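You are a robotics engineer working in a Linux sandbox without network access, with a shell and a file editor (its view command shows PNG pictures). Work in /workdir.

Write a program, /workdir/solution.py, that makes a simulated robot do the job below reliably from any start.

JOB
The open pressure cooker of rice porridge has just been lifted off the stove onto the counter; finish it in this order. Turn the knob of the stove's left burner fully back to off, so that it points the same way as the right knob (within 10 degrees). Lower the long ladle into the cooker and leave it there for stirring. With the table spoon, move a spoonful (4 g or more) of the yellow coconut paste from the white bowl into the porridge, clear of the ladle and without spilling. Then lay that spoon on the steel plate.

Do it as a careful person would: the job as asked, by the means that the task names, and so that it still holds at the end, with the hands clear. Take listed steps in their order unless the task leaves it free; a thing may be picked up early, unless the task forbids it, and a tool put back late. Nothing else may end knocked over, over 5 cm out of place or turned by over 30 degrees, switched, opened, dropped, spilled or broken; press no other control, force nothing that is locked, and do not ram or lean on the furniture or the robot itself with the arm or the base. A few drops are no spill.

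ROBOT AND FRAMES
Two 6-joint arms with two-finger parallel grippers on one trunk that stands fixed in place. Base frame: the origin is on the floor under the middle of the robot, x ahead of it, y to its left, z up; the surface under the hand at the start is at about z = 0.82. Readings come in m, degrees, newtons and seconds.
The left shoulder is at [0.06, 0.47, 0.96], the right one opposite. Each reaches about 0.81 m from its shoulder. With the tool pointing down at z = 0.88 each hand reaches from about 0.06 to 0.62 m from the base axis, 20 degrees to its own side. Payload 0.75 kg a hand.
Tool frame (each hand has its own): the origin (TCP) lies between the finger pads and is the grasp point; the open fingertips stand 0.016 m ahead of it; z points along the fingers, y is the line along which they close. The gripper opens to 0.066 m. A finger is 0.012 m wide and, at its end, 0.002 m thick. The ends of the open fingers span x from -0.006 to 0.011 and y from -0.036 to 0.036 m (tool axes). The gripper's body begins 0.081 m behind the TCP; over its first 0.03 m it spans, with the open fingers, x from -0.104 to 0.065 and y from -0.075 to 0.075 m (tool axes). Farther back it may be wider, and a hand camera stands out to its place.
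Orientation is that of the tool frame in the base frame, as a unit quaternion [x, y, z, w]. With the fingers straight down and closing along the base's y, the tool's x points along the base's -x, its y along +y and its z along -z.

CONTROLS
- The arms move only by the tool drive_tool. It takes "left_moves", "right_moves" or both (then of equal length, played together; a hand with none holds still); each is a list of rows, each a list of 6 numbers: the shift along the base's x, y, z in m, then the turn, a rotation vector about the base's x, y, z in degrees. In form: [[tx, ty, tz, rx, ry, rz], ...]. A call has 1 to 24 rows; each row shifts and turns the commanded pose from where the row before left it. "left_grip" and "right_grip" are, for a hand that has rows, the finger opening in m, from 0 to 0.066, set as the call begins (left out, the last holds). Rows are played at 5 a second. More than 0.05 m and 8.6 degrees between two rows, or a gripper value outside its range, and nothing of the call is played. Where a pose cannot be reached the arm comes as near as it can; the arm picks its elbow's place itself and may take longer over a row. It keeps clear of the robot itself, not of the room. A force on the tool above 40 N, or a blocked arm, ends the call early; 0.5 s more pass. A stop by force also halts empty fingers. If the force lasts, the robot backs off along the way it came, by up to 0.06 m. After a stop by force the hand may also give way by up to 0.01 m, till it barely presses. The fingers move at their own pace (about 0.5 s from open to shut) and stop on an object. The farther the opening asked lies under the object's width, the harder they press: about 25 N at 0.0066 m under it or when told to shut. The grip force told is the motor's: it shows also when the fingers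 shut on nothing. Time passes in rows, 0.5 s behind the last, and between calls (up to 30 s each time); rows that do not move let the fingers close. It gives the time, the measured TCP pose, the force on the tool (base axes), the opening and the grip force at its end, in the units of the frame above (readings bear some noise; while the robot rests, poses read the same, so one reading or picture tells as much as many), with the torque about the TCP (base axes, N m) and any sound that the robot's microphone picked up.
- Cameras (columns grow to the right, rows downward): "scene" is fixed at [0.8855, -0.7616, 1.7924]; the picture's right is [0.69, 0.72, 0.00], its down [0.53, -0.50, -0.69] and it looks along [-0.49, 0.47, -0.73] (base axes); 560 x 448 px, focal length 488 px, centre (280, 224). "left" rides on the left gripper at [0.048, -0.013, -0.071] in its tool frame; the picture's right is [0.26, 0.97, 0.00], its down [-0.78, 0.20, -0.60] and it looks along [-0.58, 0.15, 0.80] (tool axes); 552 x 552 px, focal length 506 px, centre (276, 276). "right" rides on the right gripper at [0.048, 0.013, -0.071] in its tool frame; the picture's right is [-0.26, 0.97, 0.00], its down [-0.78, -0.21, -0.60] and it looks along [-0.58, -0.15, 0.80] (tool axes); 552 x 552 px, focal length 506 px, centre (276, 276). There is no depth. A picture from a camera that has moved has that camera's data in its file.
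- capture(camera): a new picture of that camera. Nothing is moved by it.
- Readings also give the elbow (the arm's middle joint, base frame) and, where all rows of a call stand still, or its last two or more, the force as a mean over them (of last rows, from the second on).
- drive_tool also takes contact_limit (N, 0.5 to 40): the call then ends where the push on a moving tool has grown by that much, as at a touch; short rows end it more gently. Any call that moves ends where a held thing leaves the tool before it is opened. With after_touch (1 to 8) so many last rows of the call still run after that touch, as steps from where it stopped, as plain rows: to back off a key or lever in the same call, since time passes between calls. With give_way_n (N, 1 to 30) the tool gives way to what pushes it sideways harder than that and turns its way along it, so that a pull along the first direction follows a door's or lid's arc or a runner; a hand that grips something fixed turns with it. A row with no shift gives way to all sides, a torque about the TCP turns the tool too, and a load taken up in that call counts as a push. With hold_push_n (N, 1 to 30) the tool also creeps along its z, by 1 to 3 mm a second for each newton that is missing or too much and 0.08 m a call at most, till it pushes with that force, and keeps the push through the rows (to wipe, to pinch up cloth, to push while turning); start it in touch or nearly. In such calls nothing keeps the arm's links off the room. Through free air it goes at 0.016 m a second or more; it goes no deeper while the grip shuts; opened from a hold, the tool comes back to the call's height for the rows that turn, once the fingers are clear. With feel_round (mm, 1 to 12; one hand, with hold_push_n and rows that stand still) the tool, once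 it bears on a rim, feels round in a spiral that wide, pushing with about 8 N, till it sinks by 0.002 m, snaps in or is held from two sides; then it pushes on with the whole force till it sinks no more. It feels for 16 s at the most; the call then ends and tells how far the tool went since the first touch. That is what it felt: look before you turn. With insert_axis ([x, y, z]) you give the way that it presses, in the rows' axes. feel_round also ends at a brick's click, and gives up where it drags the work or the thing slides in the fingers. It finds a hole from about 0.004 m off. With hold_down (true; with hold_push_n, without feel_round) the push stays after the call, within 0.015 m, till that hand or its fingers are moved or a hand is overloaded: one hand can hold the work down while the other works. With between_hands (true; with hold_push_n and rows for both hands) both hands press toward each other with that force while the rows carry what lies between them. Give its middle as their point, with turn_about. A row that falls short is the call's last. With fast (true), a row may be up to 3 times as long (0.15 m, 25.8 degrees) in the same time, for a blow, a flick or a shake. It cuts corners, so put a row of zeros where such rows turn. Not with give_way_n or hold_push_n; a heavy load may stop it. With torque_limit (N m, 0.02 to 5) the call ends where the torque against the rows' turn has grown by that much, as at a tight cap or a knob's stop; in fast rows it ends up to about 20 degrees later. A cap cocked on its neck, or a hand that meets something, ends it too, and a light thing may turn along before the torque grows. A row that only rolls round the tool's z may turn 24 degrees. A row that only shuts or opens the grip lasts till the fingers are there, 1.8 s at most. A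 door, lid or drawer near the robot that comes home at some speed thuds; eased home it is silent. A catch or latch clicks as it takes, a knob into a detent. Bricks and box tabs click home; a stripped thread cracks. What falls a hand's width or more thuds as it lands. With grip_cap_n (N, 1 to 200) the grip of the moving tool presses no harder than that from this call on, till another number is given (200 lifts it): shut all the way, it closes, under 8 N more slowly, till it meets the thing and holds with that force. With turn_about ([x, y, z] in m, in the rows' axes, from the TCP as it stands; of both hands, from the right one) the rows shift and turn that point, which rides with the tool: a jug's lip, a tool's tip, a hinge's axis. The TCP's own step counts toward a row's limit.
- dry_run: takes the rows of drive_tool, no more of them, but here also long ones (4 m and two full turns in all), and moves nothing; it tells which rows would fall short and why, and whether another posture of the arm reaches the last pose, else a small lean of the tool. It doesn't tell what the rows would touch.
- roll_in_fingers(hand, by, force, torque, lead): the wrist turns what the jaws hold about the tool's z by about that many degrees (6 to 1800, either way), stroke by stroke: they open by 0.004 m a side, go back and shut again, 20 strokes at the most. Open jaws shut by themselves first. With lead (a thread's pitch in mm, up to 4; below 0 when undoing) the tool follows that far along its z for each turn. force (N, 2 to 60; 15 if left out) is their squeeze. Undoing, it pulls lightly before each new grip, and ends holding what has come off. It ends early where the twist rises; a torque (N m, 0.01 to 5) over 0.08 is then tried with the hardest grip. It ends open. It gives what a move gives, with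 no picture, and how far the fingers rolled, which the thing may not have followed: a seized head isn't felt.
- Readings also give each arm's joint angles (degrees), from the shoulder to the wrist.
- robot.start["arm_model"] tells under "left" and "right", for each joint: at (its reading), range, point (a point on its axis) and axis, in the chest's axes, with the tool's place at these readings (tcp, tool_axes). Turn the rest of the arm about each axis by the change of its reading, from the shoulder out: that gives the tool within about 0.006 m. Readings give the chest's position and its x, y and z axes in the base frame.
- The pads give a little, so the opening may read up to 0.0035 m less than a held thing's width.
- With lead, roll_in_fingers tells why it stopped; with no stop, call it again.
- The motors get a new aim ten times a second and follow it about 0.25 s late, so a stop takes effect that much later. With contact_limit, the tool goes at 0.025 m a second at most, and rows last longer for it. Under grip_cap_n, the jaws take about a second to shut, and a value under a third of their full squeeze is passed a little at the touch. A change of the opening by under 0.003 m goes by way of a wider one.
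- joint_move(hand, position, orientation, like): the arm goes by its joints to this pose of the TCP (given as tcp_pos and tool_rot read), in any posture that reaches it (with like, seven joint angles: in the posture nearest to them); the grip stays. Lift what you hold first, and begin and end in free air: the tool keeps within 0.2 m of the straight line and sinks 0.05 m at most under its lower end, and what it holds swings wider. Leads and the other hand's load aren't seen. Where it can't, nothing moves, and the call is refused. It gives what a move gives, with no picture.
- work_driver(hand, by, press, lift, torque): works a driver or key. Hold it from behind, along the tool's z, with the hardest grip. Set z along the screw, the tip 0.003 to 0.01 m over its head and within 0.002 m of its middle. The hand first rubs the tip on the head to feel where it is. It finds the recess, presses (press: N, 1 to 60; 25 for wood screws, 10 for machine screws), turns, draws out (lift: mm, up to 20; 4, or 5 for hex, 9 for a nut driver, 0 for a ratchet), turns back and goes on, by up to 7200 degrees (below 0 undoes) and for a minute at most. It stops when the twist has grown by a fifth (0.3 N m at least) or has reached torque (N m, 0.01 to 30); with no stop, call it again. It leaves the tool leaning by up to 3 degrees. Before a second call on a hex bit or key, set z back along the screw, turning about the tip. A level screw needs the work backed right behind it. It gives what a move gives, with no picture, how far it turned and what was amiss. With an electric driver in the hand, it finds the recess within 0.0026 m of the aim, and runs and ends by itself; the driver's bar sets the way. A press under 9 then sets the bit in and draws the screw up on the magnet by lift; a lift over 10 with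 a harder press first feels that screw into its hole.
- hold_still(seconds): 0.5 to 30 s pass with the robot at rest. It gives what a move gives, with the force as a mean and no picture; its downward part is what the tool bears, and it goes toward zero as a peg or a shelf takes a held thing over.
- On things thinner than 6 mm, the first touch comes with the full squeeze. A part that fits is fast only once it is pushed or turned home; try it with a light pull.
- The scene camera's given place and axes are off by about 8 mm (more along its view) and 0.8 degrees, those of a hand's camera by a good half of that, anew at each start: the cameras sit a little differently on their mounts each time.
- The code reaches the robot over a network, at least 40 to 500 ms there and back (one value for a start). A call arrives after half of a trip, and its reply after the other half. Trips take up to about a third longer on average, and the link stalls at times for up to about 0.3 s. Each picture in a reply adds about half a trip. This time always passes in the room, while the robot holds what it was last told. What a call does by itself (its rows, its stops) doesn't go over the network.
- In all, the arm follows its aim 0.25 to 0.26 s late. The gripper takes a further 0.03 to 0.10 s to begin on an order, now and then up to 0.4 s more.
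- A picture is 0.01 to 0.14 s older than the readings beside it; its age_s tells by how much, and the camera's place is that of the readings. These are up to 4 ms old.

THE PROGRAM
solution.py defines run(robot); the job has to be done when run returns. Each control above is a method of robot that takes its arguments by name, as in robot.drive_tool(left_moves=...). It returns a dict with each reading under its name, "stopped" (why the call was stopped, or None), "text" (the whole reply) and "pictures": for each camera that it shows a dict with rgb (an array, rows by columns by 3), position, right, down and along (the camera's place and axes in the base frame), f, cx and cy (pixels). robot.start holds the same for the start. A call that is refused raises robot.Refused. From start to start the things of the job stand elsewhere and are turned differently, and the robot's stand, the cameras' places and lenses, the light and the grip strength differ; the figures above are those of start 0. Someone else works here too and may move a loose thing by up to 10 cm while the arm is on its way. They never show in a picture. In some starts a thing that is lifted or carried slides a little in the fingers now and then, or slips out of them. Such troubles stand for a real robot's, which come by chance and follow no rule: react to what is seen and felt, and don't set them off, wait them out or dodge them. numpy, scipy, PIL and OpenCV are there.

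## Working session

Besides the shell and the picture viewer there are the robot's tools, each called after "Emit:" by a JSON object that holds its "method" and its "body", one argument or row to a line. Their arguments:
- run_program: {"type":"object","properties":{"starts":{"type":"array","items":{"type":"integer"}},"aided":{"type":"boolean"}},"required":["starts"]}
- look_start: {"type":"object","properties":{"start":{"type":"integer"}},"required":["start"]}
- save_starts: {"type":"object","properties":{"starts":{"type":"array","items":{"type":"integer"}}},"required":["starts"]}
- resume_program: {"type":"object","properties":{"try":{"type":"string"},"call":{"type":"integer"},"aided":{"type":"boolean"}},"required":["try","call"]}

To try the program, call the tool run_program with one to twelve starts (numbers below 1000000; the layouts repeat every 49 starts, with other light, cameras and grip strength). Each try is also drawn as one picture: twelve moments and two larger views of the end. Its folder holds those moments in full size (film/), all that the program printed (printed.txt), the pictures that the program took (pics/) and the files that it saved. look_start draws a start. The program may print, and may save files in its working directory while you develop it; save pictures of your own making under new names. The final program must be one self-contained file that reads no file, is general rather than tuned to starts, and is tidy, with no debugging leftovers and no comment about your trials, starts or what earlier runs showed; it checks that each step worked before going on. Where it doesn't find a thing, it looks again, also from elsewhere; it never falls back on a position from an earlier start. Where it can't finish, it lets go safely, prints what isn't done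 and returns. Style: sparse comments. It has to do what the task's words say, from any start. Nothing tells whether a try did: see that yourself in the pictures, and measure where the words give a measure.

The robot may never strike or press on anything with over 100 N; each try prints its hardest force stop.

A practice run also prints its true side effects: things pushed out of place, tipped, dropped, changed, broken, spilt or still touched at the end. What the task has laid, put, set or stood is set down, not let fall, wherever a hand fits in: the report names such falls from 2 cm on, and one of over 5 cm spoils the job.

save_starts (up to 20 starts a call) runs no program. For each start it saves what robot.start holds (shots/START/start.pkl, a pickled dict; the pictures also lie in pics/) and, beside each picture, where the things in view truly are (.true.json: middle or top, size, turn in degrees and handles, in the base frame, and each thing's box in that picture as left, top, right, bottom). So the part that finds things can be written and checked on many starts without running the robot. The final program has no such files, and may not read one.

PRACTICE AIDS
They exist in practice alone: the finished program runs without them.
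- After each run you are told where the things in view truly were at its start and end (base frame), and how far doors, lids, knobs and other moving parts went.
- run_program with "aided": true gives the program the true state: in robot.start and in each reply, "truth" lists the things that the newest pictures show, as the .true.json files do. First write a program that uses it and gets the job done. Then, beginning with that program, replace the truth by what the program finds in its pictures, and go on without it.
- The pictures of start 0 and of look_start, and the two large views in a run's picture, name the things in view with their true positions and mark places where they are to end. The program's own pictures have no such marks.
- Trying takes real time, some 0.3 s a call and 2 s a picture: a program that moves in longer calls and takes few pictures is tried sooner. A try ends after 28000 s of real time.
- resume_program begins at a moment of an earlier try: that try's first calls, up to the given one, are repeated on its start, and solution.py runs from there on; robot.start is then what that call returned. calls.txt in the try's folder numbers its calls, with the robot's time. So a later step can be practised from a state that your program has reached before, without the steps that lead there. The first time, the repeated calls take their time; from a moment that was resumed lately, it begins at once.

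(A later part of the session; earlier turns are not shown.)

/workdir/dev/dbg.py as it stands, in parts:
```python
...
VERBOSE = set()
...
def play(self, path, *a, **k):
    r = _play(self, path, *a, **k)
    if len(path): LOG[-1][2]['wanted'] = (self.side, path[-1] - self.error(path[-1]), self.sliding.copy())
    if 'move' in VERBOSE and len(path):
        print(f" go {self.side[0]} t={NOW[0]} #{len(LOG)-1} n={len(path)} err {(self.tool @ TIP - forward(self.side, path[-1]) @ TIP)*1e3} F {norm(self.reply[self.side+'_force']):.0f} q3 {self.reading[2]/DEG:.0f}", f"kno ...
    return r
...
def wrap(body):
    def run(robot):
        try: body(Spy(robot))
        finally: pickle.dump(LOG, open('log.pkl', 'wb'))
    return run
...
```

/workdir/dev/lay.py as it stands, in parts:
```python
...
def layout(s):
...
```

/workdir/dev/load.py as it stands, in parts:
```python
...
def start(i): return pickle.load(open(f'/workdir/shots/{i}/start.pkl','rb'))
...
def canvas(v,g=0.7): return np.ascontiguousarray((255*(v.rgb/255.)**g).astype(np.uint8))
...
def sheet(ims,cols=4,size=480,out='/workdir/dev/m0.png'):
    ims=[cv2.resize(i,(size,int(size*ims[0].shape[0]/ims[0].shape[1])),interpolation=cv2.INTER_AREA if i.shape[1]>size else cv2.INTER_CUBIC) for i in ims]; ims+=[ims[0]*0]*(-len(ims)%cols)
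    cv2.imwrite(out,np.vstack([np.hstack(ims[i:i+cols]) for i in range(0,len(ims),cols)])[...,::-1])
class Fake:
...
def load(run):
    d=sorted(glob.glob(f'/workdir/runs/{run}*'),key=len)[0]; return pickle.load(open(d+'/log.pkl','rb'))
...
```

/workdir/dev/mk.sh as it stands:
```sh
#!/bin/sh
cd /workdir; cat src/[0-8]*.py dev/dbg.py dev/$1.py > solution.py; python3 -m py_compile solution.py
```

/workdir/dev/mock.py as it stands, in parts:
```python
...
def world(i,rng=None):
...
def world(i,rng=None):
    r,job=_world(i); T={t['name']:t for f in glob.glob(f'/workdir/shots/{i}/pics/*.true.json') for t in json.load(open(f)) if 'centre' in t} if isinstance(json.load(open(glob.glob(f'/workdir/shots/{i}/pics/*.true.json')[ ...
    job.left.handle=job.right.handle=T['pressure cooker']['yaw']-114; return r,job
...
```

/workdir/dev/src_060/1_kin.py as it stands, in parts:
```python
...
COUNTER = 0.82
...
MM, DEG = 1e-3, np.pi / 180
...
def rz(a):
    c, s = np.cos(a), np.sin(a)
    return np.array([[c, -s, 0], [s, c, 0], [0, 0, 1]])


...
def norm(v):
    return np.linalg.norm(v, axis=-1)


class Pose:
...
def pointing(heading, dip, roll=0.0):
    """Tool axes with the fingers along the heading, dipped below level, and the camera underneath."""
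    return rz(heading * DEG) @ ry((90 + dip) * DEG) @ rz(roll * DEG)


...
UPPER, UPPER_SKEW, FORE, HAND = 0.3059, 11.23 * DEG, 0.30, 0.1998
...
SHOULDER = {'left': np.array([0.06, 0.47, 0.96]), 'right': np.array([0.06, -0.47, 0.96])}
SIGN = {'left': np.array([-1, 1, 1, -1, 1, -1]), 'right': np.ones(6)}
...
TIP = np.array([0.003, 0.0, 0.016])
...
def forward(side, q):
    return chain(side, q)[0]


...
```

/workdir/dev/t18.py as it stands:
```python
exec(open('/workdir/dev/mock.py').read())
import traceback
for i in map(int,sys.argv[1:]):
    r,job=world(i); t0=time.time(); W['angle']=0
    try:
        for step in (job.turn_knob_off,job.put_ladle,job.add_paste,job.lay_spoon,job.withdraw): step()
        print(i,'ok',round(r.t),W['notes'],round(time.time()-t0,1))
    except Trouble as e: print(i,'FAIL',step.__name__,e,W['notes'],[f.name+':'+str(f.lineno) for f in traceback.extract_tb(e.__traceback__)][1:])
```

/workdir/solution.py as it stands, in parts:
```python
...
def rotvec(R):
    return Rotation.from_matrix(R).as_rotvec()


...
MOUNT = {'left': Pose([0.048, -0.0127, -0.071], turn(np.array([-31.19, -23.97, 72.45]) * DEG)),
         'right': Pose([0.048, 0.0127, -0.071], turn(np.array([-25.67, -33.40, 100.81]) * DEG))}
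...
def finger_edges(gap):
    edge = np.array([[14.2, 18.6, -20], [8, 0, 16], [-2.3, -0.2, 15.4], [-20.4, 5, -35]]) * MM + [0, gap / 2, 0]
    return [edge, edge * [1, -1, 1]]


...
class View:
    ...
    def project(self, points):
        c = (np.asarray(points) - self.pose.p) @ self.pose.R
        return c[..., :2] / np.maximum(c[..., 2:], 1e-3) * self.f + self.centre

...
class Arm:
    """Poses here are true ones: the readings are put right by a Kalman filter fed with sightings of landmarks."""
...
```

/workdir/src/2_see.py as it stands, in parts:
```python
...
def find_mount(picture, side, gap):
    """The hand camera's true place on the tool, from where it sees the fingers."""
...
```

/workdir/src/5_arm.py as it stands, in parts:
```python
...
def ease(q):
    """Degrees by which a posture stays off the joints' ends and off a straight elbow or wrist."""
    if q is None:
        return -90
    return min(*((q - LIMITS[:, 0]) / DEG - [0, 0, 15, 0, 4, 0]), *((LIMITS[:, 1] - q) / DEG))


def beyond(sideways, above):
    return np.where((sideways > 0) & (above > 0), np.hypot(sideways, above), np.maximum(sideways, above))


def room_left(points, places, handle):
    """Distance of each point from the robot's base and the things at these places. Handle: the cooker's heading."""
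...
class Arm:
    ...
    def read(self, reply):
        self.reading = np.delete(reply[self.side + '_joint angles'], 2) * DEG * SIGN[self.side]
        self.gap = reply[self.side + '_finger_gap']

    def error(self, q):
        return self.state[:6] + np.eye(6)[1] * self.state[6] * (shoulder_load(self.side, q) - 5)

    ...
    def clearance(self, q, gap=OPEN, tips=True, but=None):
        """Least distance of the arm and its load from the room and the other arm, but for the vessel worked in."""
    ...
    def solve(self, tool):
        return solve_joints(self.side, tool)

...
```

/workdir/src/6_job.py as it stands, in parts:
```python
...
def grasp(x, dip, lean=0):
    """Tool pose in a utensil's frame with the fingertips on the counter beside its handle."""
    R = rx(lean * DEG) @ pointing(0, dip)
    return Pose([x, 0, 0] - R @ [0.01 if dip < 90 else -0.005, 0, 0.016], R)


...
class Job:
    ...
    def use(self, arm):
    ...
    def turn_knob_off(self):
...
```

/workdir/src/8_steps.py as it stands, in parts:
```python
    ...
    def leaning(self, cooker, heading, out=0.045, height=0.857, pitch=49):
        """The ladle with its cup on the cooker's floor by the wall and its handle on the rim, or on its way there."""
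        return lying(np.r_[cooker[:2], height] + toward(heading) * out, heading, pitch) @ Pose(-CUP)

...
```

```bash
cd /workdir; cat dev/lay.py; python3 - <<'EOF'
exec(open('/workdir/dev/load.py').read())
np.set_printoptions(precision=2)
for i in range(49):
    try: l=layout(i)
    except Exception as e: print(i,e); continue
    S=start(i)
    odd = abs(l['knob'][0]-.675)>.005 or abs(l['knob'][1]-.02)>.06 or abs(l['ladle'][0]-.298)>.002 or abs(l['cooker'][0]-.44)>.005
    if odd: print(i,{k:np.round(v,2).tolist() for k,v in l.items()}, np.round(S['left_tcp_pos'],2), np.round(S['right_tcp_pos'],2))
EOF
python3 dev/t18.py 41 45 44
```

```text
import json,pickle,os
import numpy as np
def layout(s):
    T={}
    for c in ('scene','left','right'):
        for t in json.load(open(f'/workdir/shots/{s}/pics/000_{c}.true.json'))['things']:
            if 'centre' in t: T.setdefault(t['name'],t)
            elif t['name']=='steel plate': T['plate top']=t
    c=T['pressure cooker']; a=np.radians(c['yaw']); ax=np.array(c['centre'][:2])+np.array([[np.cos(a),-np.sin(a)],[np.sin(a),np.cos(a)]])@[0.008,0.057]
    pl=T['steel plate']['centre'][:2] if 'steel plate' in T else T['plate top']['top'][:2] if 'plate top' in T else None
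    return dict(knob=np.array([0.675,T['left burner knob']['centre'][1],0.873]),cooker=ax,cyaw=c['yaw'],bowl=np.array(T['white bowl of coconut paste']['centre'][:2]),plate=None if pl is None else np.array(pl),
                spoon=np.r_[T['spoon']['centre'][:2],T['spoon']['yaw']],ladle=np.r_[T['ladle']['centre'][:2],T['ladle']['yaw']])
0 {'knob': [0.68, -0.03, 0.87], 'cooker': [0.51, -0.22], 'cyaw': 6.0, 'bowl': [0.49, 0.04], 'plate': [0.36, 0.41], 'spoon': [0.28, 0.01, -72.0], 'ladle': [0.32, -0.58, -87.0]} [0.3  0.47 1.16] [ 0.3  -0.18  1.15]
1 {'knob': [0.68, 0.02, 0.87], 'cooker': [0.48, -0.19], 'cyaw': 5.0, 'bowl': [0.49, 0.17], 'plate': [0.39, 0.45], 'spoon': [0.29, 0.1, 155.0], 'ladle': [0.3, -0.16, 88.0]} [0.27 0.1  1.15] [ 0.26 -0.13  1.15]
4 {'knob': [0.68, 0.02, 0.87], 'cooker': [0.51, -0.14], 'cyaw': 7.0, 'bowl': [0.47, 0.09], 'plate': [0.35, 0.37], 'spoon': [0.31, 0.11, -125.0], 'ladle': [0.3, -0.4, -89.0]} [0.27 0.11 1.15] [ 0.26 -0.13  1.15]
12 {'knob': [0.68, 0.02, 0.87], 'cooker': [0.44, -0.12], 'cyaw': 0.0, 'bowl': [0.43, 0.1], 'plate': [0.34, 0.35], 'spoon': [0.26, 0.06, -97.0], 'ladle': [0.25, -0.45, -86.0]} [0.28 0.09 1.15] [ 0.26 -0.13  1.15]
13 {'knob': [0.68, 0.07, 0.87], 'cooker': [0.5, -0.11], 'cyaw': 5.0, 'bowl': [0.41, 0.12], 'plate': [0.37, 0.47], 'spoon': [0.28, 0.02, 92.0], 'ladle': [0.3, -0.35, -89.0]} [0.3  0.18 1.15] [ 0.27 -0.12  1.15]
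20 {'knob': [0.68, 0.02, 0.87], 'cooker': [0.5, -0.16], 'cyaw': 5.0, 'bowl': [0.49, 0.13], 'plate': [0.38, 0.38], 'spoon': [0.27, 0.12, -101.0], 'ladle': [0.3, -0.4, -89.0]} [0.26 0.12 1.15] [ 0.3  -0.18  1.15]
24 {'knob': [0.68, 0.02, 0.87], 'cooker': [0.47, -0.11], 'cyaw': -7.0, 'bowl': [0.45, 0.16], 'plate': [0.33, 0.35], 'spoon': [0.24, 0.13, -91.0], 'ladle': [0.25, -0.38, -90.0]} [0.27 0.1  1.15] [ 0.31 -0.17  1.15]
29 {'knob': [0.68, 0.02, 0.87], 'cooker': [0.44, -0.12], 'cyaw': 0.0, 'bowl': [0.49, 0.11], 'plate': [0.32, 0.32], 'spoon': [0.32, 0.11, -60.0], 'ladle': [0.25, -0.39, -89.0]} [0.26 0.65 1.14] [ 0.27 -0.11  1.15]
31 {'knob': [0.68, 0.02, 0.87], 'cooker': [0.5, -0.24], 'cyaw': 12.0, 'bowl': [0.5, 0.06], 'plate': [0.37, 0.36], 'spoon': [0.32, 0.11, -60.0], 'ladle': [0.29, -0.16, 98.0]} [0.28 0.09 1.15] [ 0.3  -0.19  1.15]
34 {'knob': [0.68, 0.02, 0.87], 'cooker': [0.44, -0.12], 'cyaw': 0.0, 'bowl': [0.49, 0.1], 'plate': [0.33, 0.38], 'spoon': [0.24, 0.1, -91.0], 'ladle': [0.27, -0.42, -91.0]} [0.28 0.09 1.15] [ 0.27 -0.1   1.15]
35 {'knob': [0.68, 0.02, 0.87], 'cooker': [0.44, -0.12], 'cyaw': 0.0, 'bowl': [0.49, 0.11], 'plate': [0.35, 0.43], 'spoon': [0.3, 0.08, -20.0], 'ladle': [0.26, -0.17, 87.0]} [0.27 0.1  1.15] [ 0.27 -0.1   1.15]
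36 {'knob': [0.68, 0.02, 0.87], 'cooker': [0.44, -0.12], 'cyaw': 0.0, 'bowl': [0.48, 0.11], 'plate': [0.37, 0.41], 'spoon': [0.3, 0.16, -165.0], 'ladle': [0.26, -0.26, 91.0]} [0.26 0.13 1.15] [ 0.27 -0.11  1.15]
39 {'knob': [0.68, -0.03, 0.87], 'cooker': [0.5, -0.23], 'cyaw': -5.0, 'bowl': [0.47, 0.04], 'plate': [0.31, 0.32], 'spoon': [0.3, 0.08, 112.0], 'ladle': [0.3, -0.45, -89.0]} [0.3  0.47 1.16] [ 0.26 -0.13  1.15]
41 {'knob': [0.68, 0.07, 0.87], 'cooker': [0.52, -0.07], 'cyaw': -90.0, 'bowl': [0.47, 0.15], 'plate': [0.32, 0.4], 'spoon': [0.25, 0.15, -94.0], 'ladle': [0.3, -0.35, -89.0]} [0.24 0.67 1.14] [ 0.28 -0.07  1.15]
43 {'knob': [0.68, 0.02, 0.87], 'cooker': [0.49, -0.17], 'cyaw': 1.0, 'bowl': [0.49, 0.1], 'plate': [0.36, 0.37], 'spoon': [0.3, 0.07, -58.0], 'ladle': [0.3, -0.4, -89.0]} [0.28 0.09 1.15] [ 0.3  -0.19  1.18]
45 {'knob': [0.68, -0.13, 0.87], 'cooker': [0.56, -0.26], 'cyaw': 3.0, 'bowl': [0.55, -0.03], 'plate': [0.38, 0.18], 'spoon': [0.35, -0.04, -140.0], 'ladle': [0.32, -0.29, 93.0]} [0.3  0.47 1.16] [ 0.27 -0.22  1.15]
41 FAIL put_ladle the cooker is out of reach [] ['put_ladle:1404', 'approach:1212', 'planned:1105']
45 FAIL turn_knob_off the knob is not to be seen [] ['turn_knob_off:1142', 'find_knob:1120']
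44 ok 114 ['out [-28.  28.]', 'out [-28.  28.]', 'rel ladle', 'rel spoon'] 4.0
```

```bash
cd /workdir; head -75 runs/066_start44/calls.txt | awk '{printf "%s:%s%s ", $1, $2, substr($4,1,1)}'; ls runs/066_start44/pics/*.png | head -30 | xargs -n1 basename | tr '\n' ' '; python3 - <<'EOF'
import cv2,glob,numpy as np
F=sorted(glob.glob('/workdir/runs/066_start44/pics/*_left.png'))[:15]
ims=[]
for f in F:
    im=cv2.resize(cv2.imread(f)[::-1,::-1],(280,280),interpolation=cv2.INTER_AREA).copy(); cv2.putText(im,f.split('/')[-1][:3],(2,16),0,.6,(255,255,0),2); ims.append(im)
ims+=[ims[0]*0]*(15-len(ims))
cv2.imwrite('/workdir/dev/m0.png',np.vstack([np.hstack(ims[i:i+5]) for i in (0,5,10)]))
EOF
```

```text
1:4.2d 2:4.3c 3:6.7d 4:6.8c 5:10.7d 6:11.4d 7:12.7d 8:12.8c 9:17.1d 10:17.8d 11:19.3d 12:19.4c 13:21.5d 14:22.3d 15:23.8d 16:23.8c 17:25.9d 18:26.7d 19:28.1d 20:28.2c 21:30.3d 22:31.1d 23:32.6d 24:32.7c 25:34.7d 26:35.5d 27:37.0d 28:37.1c 29:39.1d 30:39.9d 31:41.4d 32:41.5c 33:43.6d 34:44.4d 35:45.5d 36:45.6c 37:47.6d 38:48.4d 39:49.9d 40:50.0c 41:51.2d 42:53.8d 43:53.9c 44:55.8d 45:55.9c 46:58.0d 47:58.1c 48:61.9d 49:62.0c 50:64.7d 51:66.1d 52:66.2c 53:67.4d 54:69.0d 55:70.3d 56:71.7d 57:77.4d 58:77.5c 59:77.7c 60:79.9d 61:81.8d 62:83.2d 63:85.1d 64:87.7d 65:89.5d 66:89.6c 67:92.2d 68:92.2c 69:92.5c 70:94.3d 71:94.4c 72:94.6c 73:96.9d 74:97.0c 75:100.5d 000_left.png 000_right.png 000_scene.png 002_left.png 005_left.png 010_left.png 015_left.png 020_left.png 024_left.png 029_left.png 034_left.png 039_left.png 043_left.png 048_left.png 052_scene.png 054_right.png 056_right.png 059_right.png 062_right.png 070_scene.png 071_right.png 080_left.png 082_left.png 083_scene.png 085_left.png 086_scene.png 088_left.png 091_left.png 094_left.png 098_left.png 
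```

View /workdir/dev/m0.png

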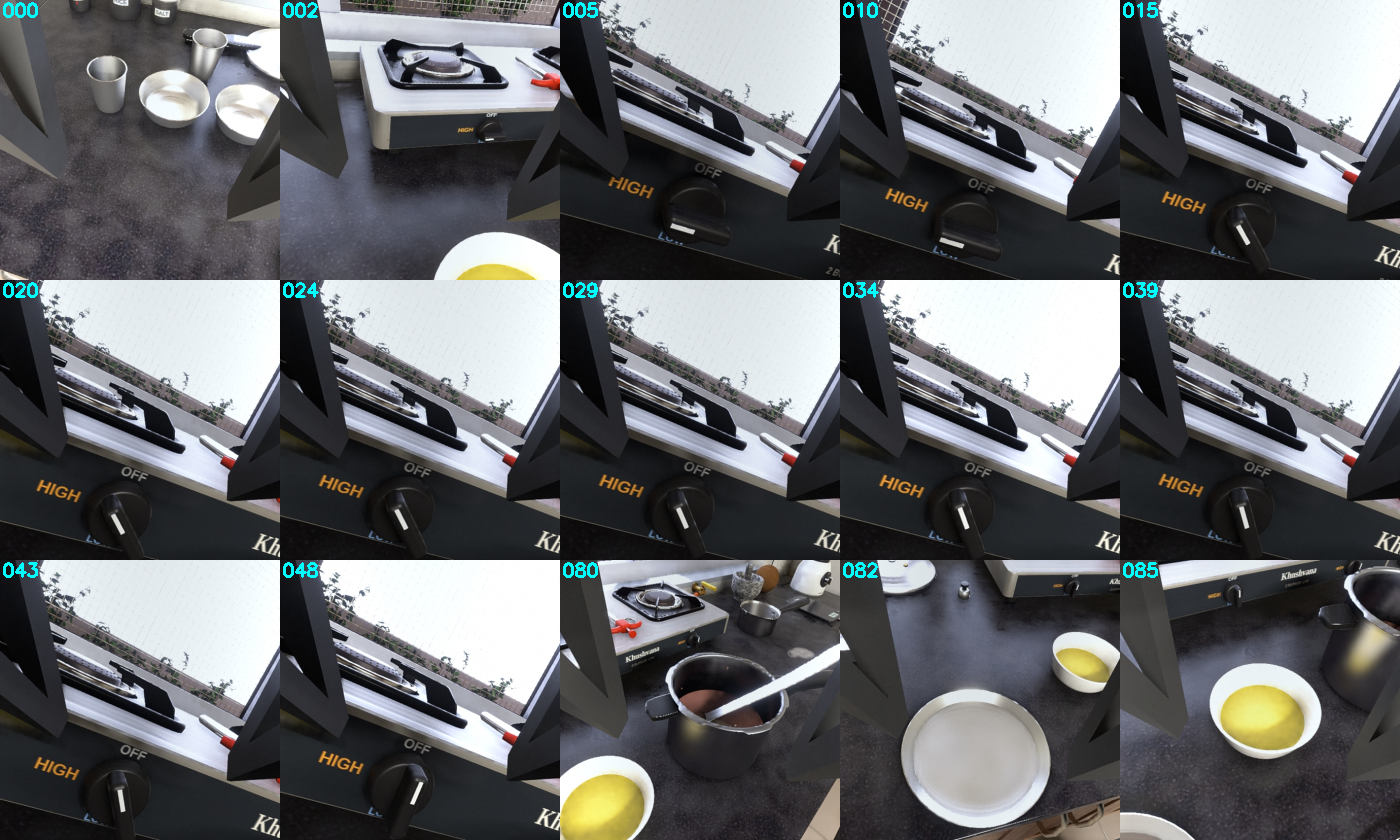

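```bash
cd /workdir; sed -i "s/self.reply\[self.side+'_force'\]/LOG[-1][2][self.side+'_force']/" dev/dbg.py; sed -i "s/knob=np.array(\[0.675,T/knob=np.array([T['left burner knob']['centre'][0]+.009,T/" dev/lay.py; cat > dev/x14.py <<'EOF'
VERBOSE.update(['see'])
_stroke = Job.stroke_knob
def stroke(self, *a):
    n = len(LOG); r = _stroke(self, *a); e = LOG[n][2]; side = 'left' if 'left_moves' in LOG[n][1] else 'right'; arm = getattr(self, side)
    dial = next(x for x in a if isinstance(x, Pose))
    q = np.delete(e[side + '_joint angles'], 2) * DEG * SIGN[side]; tip = forward(side, q + arm.error(q)) @ TIP
    print(' stroke', side, f'deeper {a[-1]:.1f}', r and r[:18], 'tip', (tip - dial.p) * 1e3, 'F', np.array(e[side + '_force']), 'q', (q / DEG).round(), 'knob', TRUE['left burner knob']['now']); return r
Job.stroke_knob = stroke
_posture = Job.knob_posture
def posture(self, *a): r = _posture(self, *a); print(' posture', r[-1]); return r
Job.knob_posture = posture
def body(robot):
    job = Job(robot)
    try: job.turn_knob_off()
    except Trouble as e: print('TROUBLE', e)
run = wrap(body)
EOF
dev/mk.sh x14; cat > dev/t65.py <<'EOF'
exec(open('/workdir/dev/mock.py').read())
r,job=world(41); arm=job.use(job.right); print(arm.places, arm.handle)
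for hold in (grasp(.012,54),grasp(.012,68),grasp(.012,48)):
  in_hand=hold.inverse
  for heading in (70,50,30,20,10,0,-20,-110,-130,-150):
    way=[job.leaning(arm.places['cooker'], heading, *stage) @ in_hand.inverse for stage in ((0, 1.03, 15), (0.022, 0.955, 33), (0.04, 0.885, 49), ())]
    Q=[arm.solve(t) for t in way]
    print(heading,[round(ease(q)) for q in Q],[round(arm.clearance(q,but='cooker')*1e3) for q in Q], [round(norm(t.p-t.R[:,2]*HAND-SHOULDER['right'])*1e3) for t in way], None if Q[-1] is None else (Q[-1]/DEG).round())
EOF
python3 dev/t65.py
```

```text
{'cooker': array([ 0.5, -0.1,  1. ]), 'bowl': array([0.5, 0.1, 0.9]), 'knob': array([0.7, 0.1, 0.9])} -204.0
70 [30, 4, -90, -90] [199, 170, -1000, -1000] [528, 581, 636, 633] None
50 [39, 11, -90, -90] [221, 198, -1000, -1000] [504, 570, 636, 633] None
30 [38, 10, -90, -90] [221, 194, -1000, -1000] [505, 571, 636, 633] None
20 [34, 8, -90, -90] [217, 181, -1000, -1000] [516, 576, 636, 633] None
10 [28, 3, -90, -90] [203, 168, -1000, -1000] [533, 583, 636, 632] None
0 [19, -5, -90, -90] [190, 156, -1000, -1000] [554, 593, 637, 632] None
-20 [-90, -90, -90, -90] [-1000, -1000, -1000, -1000] [606, 618, 637, 632] None
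-110 [-90, -90, -90, -90] [-1000, -1000, -1000, -1000] [821, 732, 640, 628] None
-130 [-90, -90, -90, -90] [-1000, -1000, -1000, -1000] [836, 741, 640, 628] None
-150 [-90, -90, -90, -90] [-1000, -1000, -1000, -1000] [835, 740, 640, 628] None
70 [12, -90, -90, -90] [198, -1000, -1000, -1000] [569, 620, 672, 669] None
50 [20, -90, -90, -90] [211, -1000, -1000, -1000] [552, 615, 676, 675] None
30 [19, -90, -90, -90] [211, -1000, -1000, -1000] [553, 615, 676, 674] None
20 [16, -90, -90, -90] [209, -1000, -1000, -1000] [560, 617, 674, 672] None
10 [10, -90, -90, -90] [202, -1000, -1000, -1000] [571, 620, 671, 669] None
0 [1, -90, -90, -90] [188, -1000, -1000, -1000] [586, 624, 667, 664] None
-20 [-90, -90, -90, -90] [-1000, -1000, -1000, -1000] [622, 635, 655, 651] None
-110 [-90, -90, -6, 3] [-1000, -1000, 107, 98] [780, 686, 594, 582] [ 39.  48.  43.  15.  66. 145.]
-130 [-90, -90, -1, 4] [-1000, -1000, 99, 95] [792, 690, 589, 576] [ 40.  46.  47.   5.  60. 169.]
-150 [-90, -90, -2, 7] [-1000, -1000, 96, 93] [791, 689, 589, 577] [  42.   46.   47.   -6.   60. -166.]
70 [36, 14, -90, -90] [200, 170, -1000, -1000] [510, 564, 620, 615] None
50 [46, 21, -90, -90] [225, 198, -1000, -1000] [482, 550, 617, 613] None
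30 [45, 21, -90, -90] [225, 194, -1000, -1000] [484, 551, 617, 613] None
20 [41, 18, -90, -90] [218, 181, -1000, -1000] [496, 557, 618, 614] None
10 [35, 13, -90, -90] [204, 169, -1000, -1000] [515, 566, 620, 616] None
0 [25, 6, -90, -90] [190, 157, -1000, -1000] [540, 579, 623, 618] None
-20 [-12, -90, -90, -90] [167, -1000, -1000, -1000] [599, 611, 629, 623] None
-110 [-90, -90, -90, -90] [-1000, -1000, -1000, -1000] [837, 751, 660, 648] None
-130 [-90, -90, -90, -90] [-1000, -1000, -1000, -1000] [854, 761, 663, 650] None
-150 [-90, -90, -90, -90] [-1000, -1000, -1000, -1000] [853, 761, 663, 650] None
```

Emit:
{"method": "run_program", "body": {
  "starts": [44],
  "aided": true
}}

```text
start 44: the program ran to its end; ended at 67 s after 51 calls; force stops 12, the hardest at 63 N; side effects: the machine was left at fault (leak stove); picture: runs/068_start44/film.png
truly, at the start (base frame, m): left burner knob middle [0.666, 0.02, 0.873], turned to 90.0 degrees (shut 0.0, open 180.0); ladle middle [0.298, -0.397, 0.825], turned -89.0 degrees; pressure cooker middle [0.432, -0.177, 0.89], turned 0.0 degrees; spoon middle [0.256, 0.085, 0.829], turned -100.0 degrees; white bowl of coconut paste middle [0.445, 0.108, 0.85], turned 179.0 degrees; steel plate top [0.332, 0.339, 0.821], turned 93.0 degrees; steel tumbler middle [0.56, 0.78, 0.866], turned -90.0 degrees; steel bowl middle [0.58, 0.655, 0.845], turned -90.0 degrees; steel plate middle [0.332, 0.339, 0.83], turned 93.0 degrees
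truly, at the end (base frame, m): left burner knob middle [0.672, 0.018, 0.873], turned to 53.0 degrees (shut 0.0, open 180.0); ladle middle [0.298, -0.397, 0.825], turned -89.0 degrees; pressure cooker middle [0.432, -0.177, 0.89], turned 0.0 degrees; spoon middle [0.256, 0.085, 0.829], turned -100.0 degrees; white bowl of coconut paste middle [0.445, 0.108, 0.85], turned 179.0 degrees; steel plate top [0.332, 0.339, 0.821], turned 93.0 degrees; lighter button middle [0.722, -0.134, 0.916], slid to -0.0 (shut 0.0, open 0.014); left burner head middle [0.849, 0.048, 0.914], turned -90.0 degrees; left pan support middle [0.849, 0.048, 0.919], turned -90.0 degrees; gas lighter middle [0.811, -0.14, 0.915], turned -94.0 degrees; pressure weight middle [0.735, 0.265, 0.837], turned -90.0 degrees; gas stove middle [0.83, -0.148, 0.867], turned -90.0 degrees; right burner knob middle [0.672, -0.293, 0.873], turned to 0.0 degrees (shut 0.0, open 180.0); right burner head middle [0.849, -0.323, 0.914], turned -90.0 degrees; right pan support middle [0.849, -0.323, 0.919], turned -90.0 degrees; steel plate middle [0.332, 0.339, 0.83], turned 93.0 degrees
truly, parts that move: left burner knob turns from 0 (shut) to 180 (open) degrees: 90 at the start, 41.2 to 107.3 on the way, 53 at the end; lighter button slides from 0 (shut) to 14 (open) mm: -0 at the start, -0 to -0 on the way, -0 at the end; right burner knob turns from 0 (shut) to 180 (open) degrees: 0 at the start, 0 to 0 on the way, 0 at the end
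.] knob 59.6
 see l t=27.8 #20 knob:[  8.6 -13.3   1.2]s1.00 ang 59.6/59.6 missing [] [ 0.2 -0.2 -0.3 -1.4  0.4 -1.3  0.1]
 !! #21 ['stopped in row 16 (left hand): at 57 N (the reading']
 stroke left deeper -4.0 stopped in row 16  tip [-25.6  23.2  -4.6] F [-2.3  0.7  3.8] q [-37.  56.  52.  12.  15. -31.] knob 43.8
 see l t=33.9 #24 knob:[  8.5 -13.1   0.2]s1.00 ang 43.9/43.8 missing [] [ 0.2 -0.2 -0.3 -1.3  0.5 -1.2  0.1]
 !! #25 ['stopped in row 7 (left hand): at 58 N (the readings']
 stroke left deeper -4.0 stopped in row 7 ( tip [-24.9  25.6  -2.6] F [-31.5  23.5   8.7] q [-37.  56.  51.  11.  17. -32.] knob 60.2
 see l t=38.2 #28 knob:[  8.9 -12.3   0.4]s1.00 ang 60.7/60.2 missing [] [ 0.2 -0.2 -0.3 -1.3  0.5 -1.2  0.1]
 !! #29 ['stopped in row 15 (left hand): at 49 N (the reading']
 stroke left deeper -4.0 stopped in row 15  tip [-23.7  26.9  -6.9] F [ 0.9 -0.2  0.8] q [-37.  56.  52.  12.  15. -31.] knob 56.5
 see l t=44.2 #32 knob:[  8.8 -12.7   0.5]s1.00 ang 56.5/56.5 missing [] [ 0.2 -0.2 -0.3 -1.4  0.5 -1.2  0.1]
 !! #33 ['stopped in row 16 (left hand): at 46 N (the reading']
 stroke left deeper -4.0 stopped in row 16  tip [-26.1  22.8  -3.9] F [ 3.6 -3.3  5.3] q [-37.  56.  52.  13.  15. -32.] knob 42.4
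 see l t=50.3 #36 knob:[  8.9 -13.    1.3]s1.00 ang 42.6/42.4 missing [] [ 0.2 -0.2 -0.3 -1.4  0.6 -1.2  0.1]
 !! #37 ['stopped in row 7 (left hand): at 63 N (the readings']
 stroke left deeper -4.0 stopped in row 7 ( tip [-25.   24.    2.6] F [-1.3  0.9  3.7] q [-37.  55.  51.  13.  16. -32.] knob 41.5
 see l t=54.5 #40 knob:[  8.8 -13.    0.1]s1.00 ang 41.8/41.5 missing [] [ 0.2 -0.2 -0.3 -1.4  0.6 -1.1  0.1]
 !! #41 ['stopped in row 6 (left hand): at 60 N (the readings']
 stroke left deeper -4.0 stopped in row 6 ( tip [-25.9  24.1   0.2] F [-25.2  17.    7. ] q [-37.  56.  51.  11.  17. -32.] knob 42.6
 see l t=58.5 #44 knob:[  8.8 -12.7  -0.1]s1.00 ang 42.4/42.6 missing [] [ 0.2 -0.2 -0.3 -1.4  0.6 -1.1  0.1]
 !! #45 ['stopped in row 7 (left hand): at 62 N (the readings']
 stroke left deeper -4.0 stopped in row 7 ( tip [-22.4  29.   -7.8] F [-18.3  14.8   3.2] q [-36.  56.  51.  11.  16. -31.] knob 52.8
 see l t=62.8 #48 knob:[  9.1 -12.    0.2]s1.00 ang 52.8/52.8 missing [] [ 0.2 -0.2 -0.3 -1.4  0.6 -1.1  0.1]
 !! #49 ['stopped in row 6 (left hand): at 50 N (the readings']
 stroke left deeper -4.0 stopped in row 6 ( tip [-25.4  24.4  -2.7] F [-4.3  0.9  4.3] q [-37.  56.  52.  12.  15. -31.] knob 53.0
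TROUBLE the knob does not come to OFF
```

```bash
cd /workdir; cat src/*.py > solution.py; head -16 runs/068_start44/printed.txt; cat > dev/t66.py <<'EOF'
exec(open('/workdir/dev/load.py').read())
import os
ims=[]; 
for run in sys.argv[1:]:
    L=load(run); S=L[0][2]; arm=Arm(Fake(L),'left'); m=arm.mount
    print(run,'mount',(m.p-MOUNT['left'].p)*1e3,rotvec(m.R@MOUNT['left'].R.T)/DEG,round(m.support,2))
    for i in (0,4):
        pic=L[i][2]['pictures']['left']; v=View(pic,m); im=canvas(v,.5)
        for e in finger_edges(arm.gap): cv2.polylines(im,[np.int32(v.project(e))],False,(0,255,0),1)
        ims.append(im[::-1,::-1].copy())
sheet(ims,2,552)
EOF
python3 dev/t66.py 068_start44
```

```text
 see l t=0.0 #0  missing ['bowl', 'plate', 'knob'] [0. 0. 0. 0. 0. 0. 0.]
 see r t=0.0 #0 cooker:[8.1 2.2 0.5]s0.88 missing [] [-0.   0.1  0.   1.4 -0.9  0.1  0. ]
 see l t=4.2 #2 bowl:[ 6.1 -9.7 -0.9]s1.00 knob:[ 10.2 -11.5   1. ]s1.00 ang 88.8/90.0 missing [] [ 0.1 -0.3 -0.1 -1.   0.2 -1.7 -0. ]
 posture (-36, 29, -20)
 see l t=7.0 #4 knob:[  8.4 -12.6   1.7]s1.00 ang 90.2/90.0 missing [] [ 0.1 -0.1 -0.2 -1.3  0.  -1.6  0. ]
 posture (-36, 29, -20)
 stroke left deeper 0.0 stopped in row 16  tip [-18.1  28.7 -13.1] F [ 17.6 -13.9  -3.5] q [-36.  56.  53.  13.  15. -31.] knob 107.3
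 see l t=13.2 #8 knob:[  8.  -13.8   1.6]s1.00 ang 108.0/107.3 missing [] [ 0.1 -0.1 -0.2 -1.4  0.1 -1.4  0.1]
 posture (-36, 29, -20)
 stroke left deeper -2.0 stopped in row 16  tip [-19.8  26.5  -7. ] F [-8.9  7.2  3. ] q [-37.  56.  51.  11.  16. -30.] knob 48.9
 see l t=19.4 #12 knob:[  9.  -12.6   0.2]s1.00 ang 49.0/48.9 missing [] [ 0.1 -0.2 -0.2 -1.3  0.3 -1.3  0.1]
 stroke left deeper -4.0 stopped in row 7 ( tip [-25.9  23.7  -3.2] F [ 4.5 -3.9  6.4] q [-37.  56.  52.  13.  16. -32.] knob 51.7
 see l t=23.6 #16 knob:[  8.5 -13.6   1.5]s1.00 ang 52.2/51.7 missing [] [ 0.2 -0.2 -0.2 -1.4  0.3 -1.3  0.1]
 !! #17 ['stopped in row 7 (left hand): at 61 N (the readings']
 stroke left deeper -4.0 stopped in row 7 ( tip [-24.3  26.8  -3. ] F [ 3.9 -4.3  4.4] q [-37.  56.  52.  14.  15. -33.] knob 59.6
 see l t=27.8 #20 knob:[  8.6 -13.3   1.2]s1.00 ang 59.6/59.6 missing [] [ 0.2 -0.2 -0.3 -1.4  0.4 -1.3  0.1]
068_start44 mount [-6.1 -0.8  6.4] [-0.1 -0.  -0. ] 0.81
```

View /workdir/dev/m0.png

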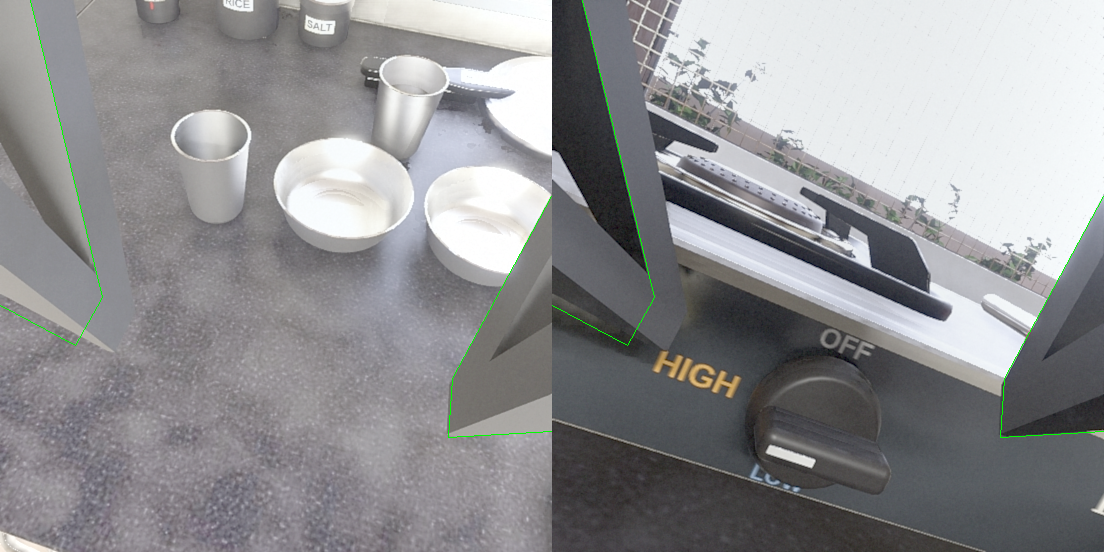

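```bash
cd /workdir; cat runs/066_start44/pics/002_left.json; cat > dev/t67.py <<'EOF'
exec(open('/workdir/dev/load.py').read())
import os
from multiprocessing import Pool
def pic(f):
    j=json.load(open(f[:-3]+'json')); j=j.get('camera',j) if isinstance(j.get('camera'),dict) else j
    return dict(j,rgb=cv2.imread(f)[...,::-1])
def one(d):
    out=[]
    for side in ('left','right'):
        F=sorted(glob.glob(f'{d}/pics/*_{side}.png'))[:3]
        if len(F)<3: continue
        M=[find_mount(pic(f),side,.0659) for f in F]
        out.append((os.path.basename(d),side,np.array([(m.p-MOUNT[side].p)*1e3 for m in M]),np.array([m.support for m in M])))
    return out
if __name__=='__main__':
    cv2.setNumThreads(1); t0=time.time()
    D=[d for g in sys.argv[1:] for d in sorted(glob.glob(f'/workdir/runs/{g}*'))]
    with Pool(2) as p: R=sum(p.map(one,D),[])
    pickle.dump(R,open('/workdir/dev/mounts.pkl','wb'))
    for n,side,P,S in R:
        if np.abs(P-P[0]).max()>1.5: print(n,side,P.round(1).tolist(),S.round(2))
    print(len(R),time.time()-t0, np.percentile([S[0] for *_,S in R],[0,5,25,50]))
EOF
OMP_NUM_THREADS=1 OPENBLAS_NUM_THREADS=1 python3 dev/t67.py 056 059 060 061 064 066
```

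```text
{"position": [0.3968, 0.2133, 1.0613], "right": [0.2801, 0.9557, -0.0912], "down": [0.557, -0.0844, 0.8262], "along": [0.7819, -0.2822, -0.5559], "f": 505.6, "cx": 276.0, "cy": 276.0, "age_s": 0.035}056_start36 right [[-2.7, -3.4, 6.6], [-2.8, -3.4, 6.6], [-1.6, -1.1, 1.2]] [0.9 1.  0.6]
056_start39 right [[-7.0, -4.5, 5.2], [-9.8, -7.5, 12.9], [-7.0, -4.4, 4.8]] [0.9 0.8 0.9]
064_start210 right [[2.7, -3.3, -12.5], [2.6, -3.2, -12.4], [-1.8, -1.6, -2.0]] [0.8 0.9 0.8]
066_start44 left [[-6.2, -0.7, 6.6], [-1.6, 1.1, -4.4], [-1.5, 1.2, -4.4]] [0.8 0.9 0.9]
108 47.79821562767029 [0.8 0.9 0.9 0.9]
```

```bash
cd /workdir; cat > dev/t68.py <<'EOF'
exec(open('/workdir/dev/mock.py').read())
r,job=world(45); arm=job.use(job.right); np.set_printoptions(precision=3); print(arm.places, arm.handle); np.set_printoptions(precision=1)
knob=arm.places['knob']; out=[]
for heading,dip,roll in itertools.product(range(-20,85,4),range(4,70,3),range(-180,180,15)):
    R=pointing(heading,dip,roll)
    Q=[arm.solve(Pose(knob+np.array(p)*MM-R@TIP,R)) for p in ((-21,-14,-6),(-21,-2,-14))]
    if any(q is None for q in Q): continue
    c=min(arm.clearance(q,0,False) for q in Q)/MM
    out.append((c,heading,dip,roll,Q[0]/DEG))
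out.sort(key=lambda e:-e[0])
for lim in (25,32,39,45):
    print('elbow >',lim)
    for o in [o for o in out if o[4][2]>lim][:6]: print('  ',round(o[0],1),o[1:4],o[4].round())
print('small roll')
for o in [o for o in out if abs(o[3])<=45 and o[4][2]>32][:6]: print('  ',round(o[0],1),o[1:4],o[4].round())
EOF
python3 dev/t68.py; python3 - <<'EOF'
import cv2,numpy as np
a=cv2.imread('/workdir/shots/45/pics/000_scene.png'); b=cv2.imread('/workdir/shots/45/pics/000_right.png')[::-1,::-1]
a=cv2.resize(a[140:380,60:300],(600,600),interpolation=cv2.INTER_CUBIC); b=cv2.resize(b,(600,600))
g=lambda i:(255*(i/255.)**.6).astype(np.uint8)
cv2.imwrite('/workdir/dev/m0.png',g(np.hstack([a,b])))
EOF
```

```text
{'cooker': array([ 0.557, -0.26 ,  0.96 ]), 'bowl': array([ 0.548, -0.026,  0.879]), 'knob': array([ 0.725, -0.13 ,  0.873])} -111.0
elbow > 25
   -16.4 (-12, 13, -90) [ 40.  66.  46. -91.  50.  18.]
   -18.0 (-12, 19, -60) [ 40.  64.  45. -81.  49.  39.]
   -18.4 (-8, 13, -60) [ 39.  62.  53. -96.  46.  53.]
   -19.1 (-4, 13, -60) [  38.   60.   58. -102.   42.   58.]
   -19.1 (-12, 22, -105) [ 40.  64.  44. -76.  48. -11.]
   -19.2 (-12, 22, -90) [ 40.  64.  43. -76.  49.   4.]
elbow > 32
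   -16.4 (-12, 13, -90) [ 40.  66.  46. -91.  50.  18.]
   -18.0 (-12, 19, -60) [ 40.  64.  45. -81.  49.  39.]
   -18.4 (-8, 13, -60) [ 39.  62.  53. -96.  46.  53.]
   -19.1 (-4, 13, -60) [  38.   60.   58. -102.   42.   58.]
   -19.1 (-12, 22, -105) [ 40.  64.  44. -76.  48. -11.]
   -19.2 (-12, 22, -90) [ 40.  64.  43. -76.  49.   4.]
elbow > 39
   -16.4 (-12, 13, -90) [ 40.  66.  46. -91.  50.  18.]
   -18.0 (-12, 19, -60) [ 40.  64.  45. -81.  49.  39.]
   -18.4 (-8, 13, -60) [ 39.  62.  53. -96.  46.  53.]
   -19.1 (-4, 13, -60) [  38.   60.   58. -102.   42.   58.]
   -19.1 (-12, 22, -105) [ 40.  64.  44. -76.  48. -11.]
   -19.2 (-12, 22, -90) [ 40.  64.  43. -76.  49.   4.]
elbow > 45
   -16.4 (-12, 13, -90) [ 40.  66.  46. -91.  50.  18.]
   -18.4 (-8, 13, -60) [ 39.  62.  53. -96.  46.  53.]
   -19.1 (-4, 13, -60) [  38.   60.   58. -102.   42.   58.]
   -19.3 (-8, 16, -60) [ 39.  62.  52. -91.  45.  48.]
   -19.6 (-8, 13, -75) [ 39.  63.  53. -96.  46.  38.]
   -19.8 (-12, 16, -60) [ 40.  65.  46. -86.  49.  44.]
small roll
   -20.4 (-12, 22, -45) [ 39.  64.  44. -76.  48.  49.]
   -21.0 (-12, 19, -45) [ 40.  64.  45. -81.  49.  54.]
   -21.9 (-12, 16, -45) [ 40.  65.  46. -86.  49.  59.]
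   -22.3 (-12, 25, -45) [ 39.  64.  42. -70.  49.  44.]
   -22.7 (-12, 13, -45) [ 40.  65.  47. -91.  50.  63.]
   -24.2 (-12, 28, -45) [ 39.  64.  39. -64.  49.  38.]
```

View /workdir/dev/m0.png

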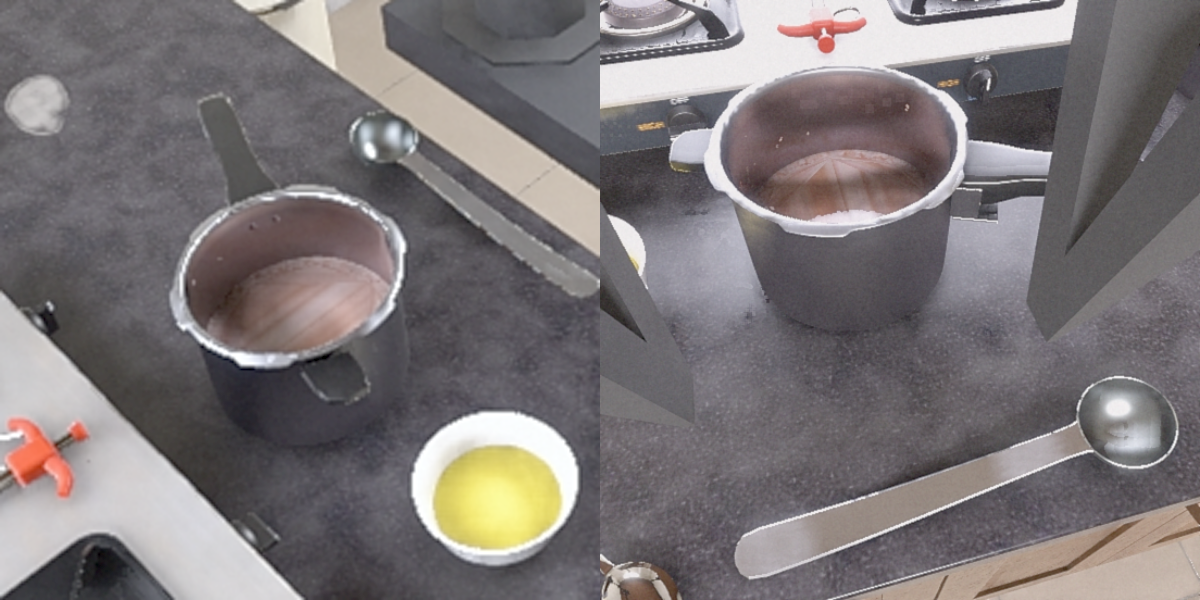

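```bash
cd /workdir; cat > dev/t68.py <<'EOF'
exec(open('/workdir/dev/mock.py').read())
r,job=world(45); arm=job.use(job.right); arm.obstacles=np.zeros((0,4))
knob=arm.places['knob']; out=[]
names=['rail']*36+['cam']*4+['hous']*8+['fing']*4+['wrist']*5+['fore']*7+['tip']*2
for off,heading,dip,roll in itertools.product((0,.035,-.035),range(-24,85,4),range(4,70,4),range(-180,180,15)):
    R=pointing(heading,dip,roll)
    Q=[arm.solve(Pose(knob+np.array(p)*MM-R@(TIP+[0,off,0]),R)) for p in ((-21,-14,-6),(-21,-2,-14))]
    if any(q is None for q in Q): continue
    worst=(1,'')
    for q in Q:
        b=arm.body(q,abs(off)*1.9)
        if off: b=np.vstack([b,np.r_[forward('right',q)@(TIP-[0,off,0]),.005]])
        g=np.minimum(room_left(b[:,:3],arm.places,arm.handle),b[:,2]-COUNTER)-b[:,3]; worst=min(worst,(g.min(),names[g.argmin()]))
    out.append((worst[0]/MM,heading,dip,roll,off,worst[1],Q[0]/DEG))
out.sort(key=lambda e:-e[0])
for lim in (25,39):
    print('elbow >',lim)
    for o in [o for o in out if o[-1][2]>lim][:10]: print('  ',round(o[0],1),o[1:6],o[-1].round())
print('steep')
for o in [o for o in out if o[2]>40][:8]: print('  ',round(o[0],1),o[1:6],o[-1].round())
EOF
python3 dev/t68.py
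```

```text
elbow > 25
   -13.7 (20, 44, -60, 0.035, 'wrist') [ 27.  59.  35.  -8.  40. -49.]
   -13.9 (-4, 28, -15, -0.035, 'rail') [ 40.  65.  39. -64.  43.  65.]
   -14.1 (-4, 24, 0, -0.035, 'cam') [ 40.  65.  40. -71.  42.  86.]
   -14.3 (-4, 12, 15, -0.035, 'cam') [ 40.  65.  47. -95.  43. 124.]
   -14.5 (28, 44, 75, -0.035, 'rail') [27. 61. 32.  1. 41. 74.]
   -14.5 (0, 24, 0, -0.035, 'rail') [ 39.  61.  48. -75.  36.  89.]
   -14.7 (16, 44, -60, 0.035, 'cam') [ 28.  60.  34. -13.  41. -42.]
   -15.7 (0, 28, 0, -0.035, 'wrist') [ 38.  61.  44. -64.  38.  79.]
   -15.7 (-12, 4, -90, 0.035, 'rail') [  41.   65.   47. -102.   54.   25.]
   -15.8 (32, 44, -105, 0.035, 'rail') [  27.   60.   34.    6.   41. -113.]
elbow > 39
   -13.9 (-4, 28, -15, -0.035, 'rail') [ 40.  65.  39. -64.  43.  65.]
   -14.1 (-4, 24, 0, -0.035, 'cam') [ 40.  65.  40. -71.  42.  86.]
   -14.3 (-4, 12, 15, -0.035, 'cam') [ 40.  65.  47. -95.  43. 124.]
   -14.5 (0, 24, 0, -0.035, 'rail') [ 39.  61.  48. -75.  36.  89.]
   -15.7 (0, 28, 0, -0.035, 'wrist') [ 38.  61.  44. -64.  38.  79.]
   -15.7 (-12, 4, -90, 0.035, 'rail') [  41.   65.   47. -102.   54.   25.]
   -15.8 (0, 20, 15, -0.035, 'cam') [ 39.  61.  50. -83.  36. 112.]
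   -15.9 (-8, 12, 45, -0.035, 'hous') [ 40.  65.  43. -90.  47. 149.]
   -15.9 (-4, 24, 15, -0.035, 'cam') [ 39.  64.  39. -69.  42.  99.]
   -16.0 (-4, 24, 30, -0.035, 'rail') [ 39.  63.  40. -69.  42. 113.]
steep
   -13.7 (20, 44, -60, 0.035, 'wrist') [ 27.  59.  35.  -8.  40. -49.]
   -14.5 (28, 44, 75, -0.035, 'rail') [27. 61. 32.  1. 41. 74.]
   -14.7 (16, 44, -60, 0.035, 'cam') [ 28.  60.  34. -13.  41. -42.]
   -15.8 (32, 44, -105, 0.035, 'rail') [  27.   60.   34.    6.   41. -113.]
   -16.3 (32, 44, 75, -0.035, 'rail') [26. 61. 32.  6. 42. 66.]
   -17.1 (28, 44, -105, 0.035, 'wrist') [  28.   60.   33.    0.   41. -105.]
   -17.2 (12, 44, -60, 0.035, 'cam') [ 29.  60.  33. -18.  43. -35.]
   -17.2 (48, 48, 30, -0.035, 'wrist') [25. 61. 31. 20. 50. -1.]
```

```bash
cd /workdir; cat > dev/t68.py <<'EOF'
exec(open('/workdir/dev/mock.py').read())
r,job=world(45); arm=job.use(job.right); arm.obstacles=np.zeros((0,4))
knob=arm.places['knob']; out=[]
names=['rail']*36+['cam']*4+['hous']*8+['fing']*4+['wrist']*5+['fore']*7+['tip']*2
def parts(points):
    xy,z=points[:,:2],points[:,2]; c=arm.places['cooker']; o=norm(xy-c[:2]); d=(points-c)@rz(arm.handle*DEG)
    return {'wall':beyond(o-.094,z-.96),'flange':beyond(o-.105,abs(z-.956)-.004),
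            'short':beyond(np.hypot(d[:,0]-np.clip(d[:,0],-.12,0),d[:,1])-.021,abs(z-.946)-.008),
            'bowl':beyond(norm(xy-arm.places['bowl'][:2])-.066,z-.879),'counter':z-COUNTER,
            'stove':np.minimum(beyond(knob[0]-xy[:,0],z-.905),beyond(knob[0]+.03-xy[:,0],z-.94))}
for off,heading,dip,roll in itertools.product((0,.035,-.035),range(-20,60,4),range(8,60,3),range(-180,180,15)):
    R=pointing(heading,dip,roll)
    Q=[arm.solve(Pose(knob+np.array(p)*MM-R@(TIP+[0,off,0]),R)) for p in ((-22,-15,-2),(-22,10,8))]
    if any(q is None for q in Q): continue
    worst=(1,'')
    for q in Q:
        b=arm.body(q,abs(off)*1.9)
        if off: b=np.vstack([b,np.r_[forward('right',q)@(TIP-[0,off,0]),.005]])
        for k,g in parts(b).items():
            g=g-b[:,3]; worst=min(worst,(g.min(),names[g.argmin()]+'/'+k))
    out.append((worst[0]/MM,heading,dip,roll,off,worst[1],Q[0]/DEG))
out.sort(key=lambda e:-e[0])
for name,f in (('all',lambda o:1),('shut',lambda o:o[4]==0),('steep',lambda o:o[2]>38),('steep shut',lambda o:o[2]>38 and o[4]==0)):
    print(name)
    for o in [o for o in out if f(o)][:7]: print('  ',round(o[0],1),o[1:6],o[-1].round())
EOF
python3 dev/t68.py; python3 - <<'EOF'
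import cv2,numpy as np
F=['061_start66/film/01_17s.png','064_start169/film/01*','064_start175/film/01*','066_start45/film/11*']
import glob
I=[cv2.imread(glob.glob('/workdir/runs/'+f)[0]) for f in F]
g=lambda i:(255*(i/255.)**.55).astype(np.uint8)
a=cv2.resize(I[0][20:170,240:390],(450,450),interpolation=cv2.INTER_CUBIC); b=cv2.resize(I[0][140:290,410:560],(450,450),interpolation=cv2.INTER_CUBIC); c=cv2.resize(I[3][0:150,180:330],(450,450),interpolation=cv2.INTER_CUBIC)
cv2.imwrite('/workdir/dev/m0.png',g(np.hstack([a,b,c])))
EOF
```

```text
Traceback (most recent call last):
  File "/workdir/dev/t68.py", line 19, in <module>
    for k,g in parts(b).items():
               ~~~~~^^^
  File "/workdir/dev/t68.py", line 6, in parts
    xy,z=points[:,:2],points[:,2]; c=arm.places['cooker']; o=norm(xy-c[:2]); d=(points-c)@rz(arm.handle*DEG)
                                                                                ~~~~~~^~
ValueError: operands could not be broadcast together with shapes (64,4) (3,) 
```

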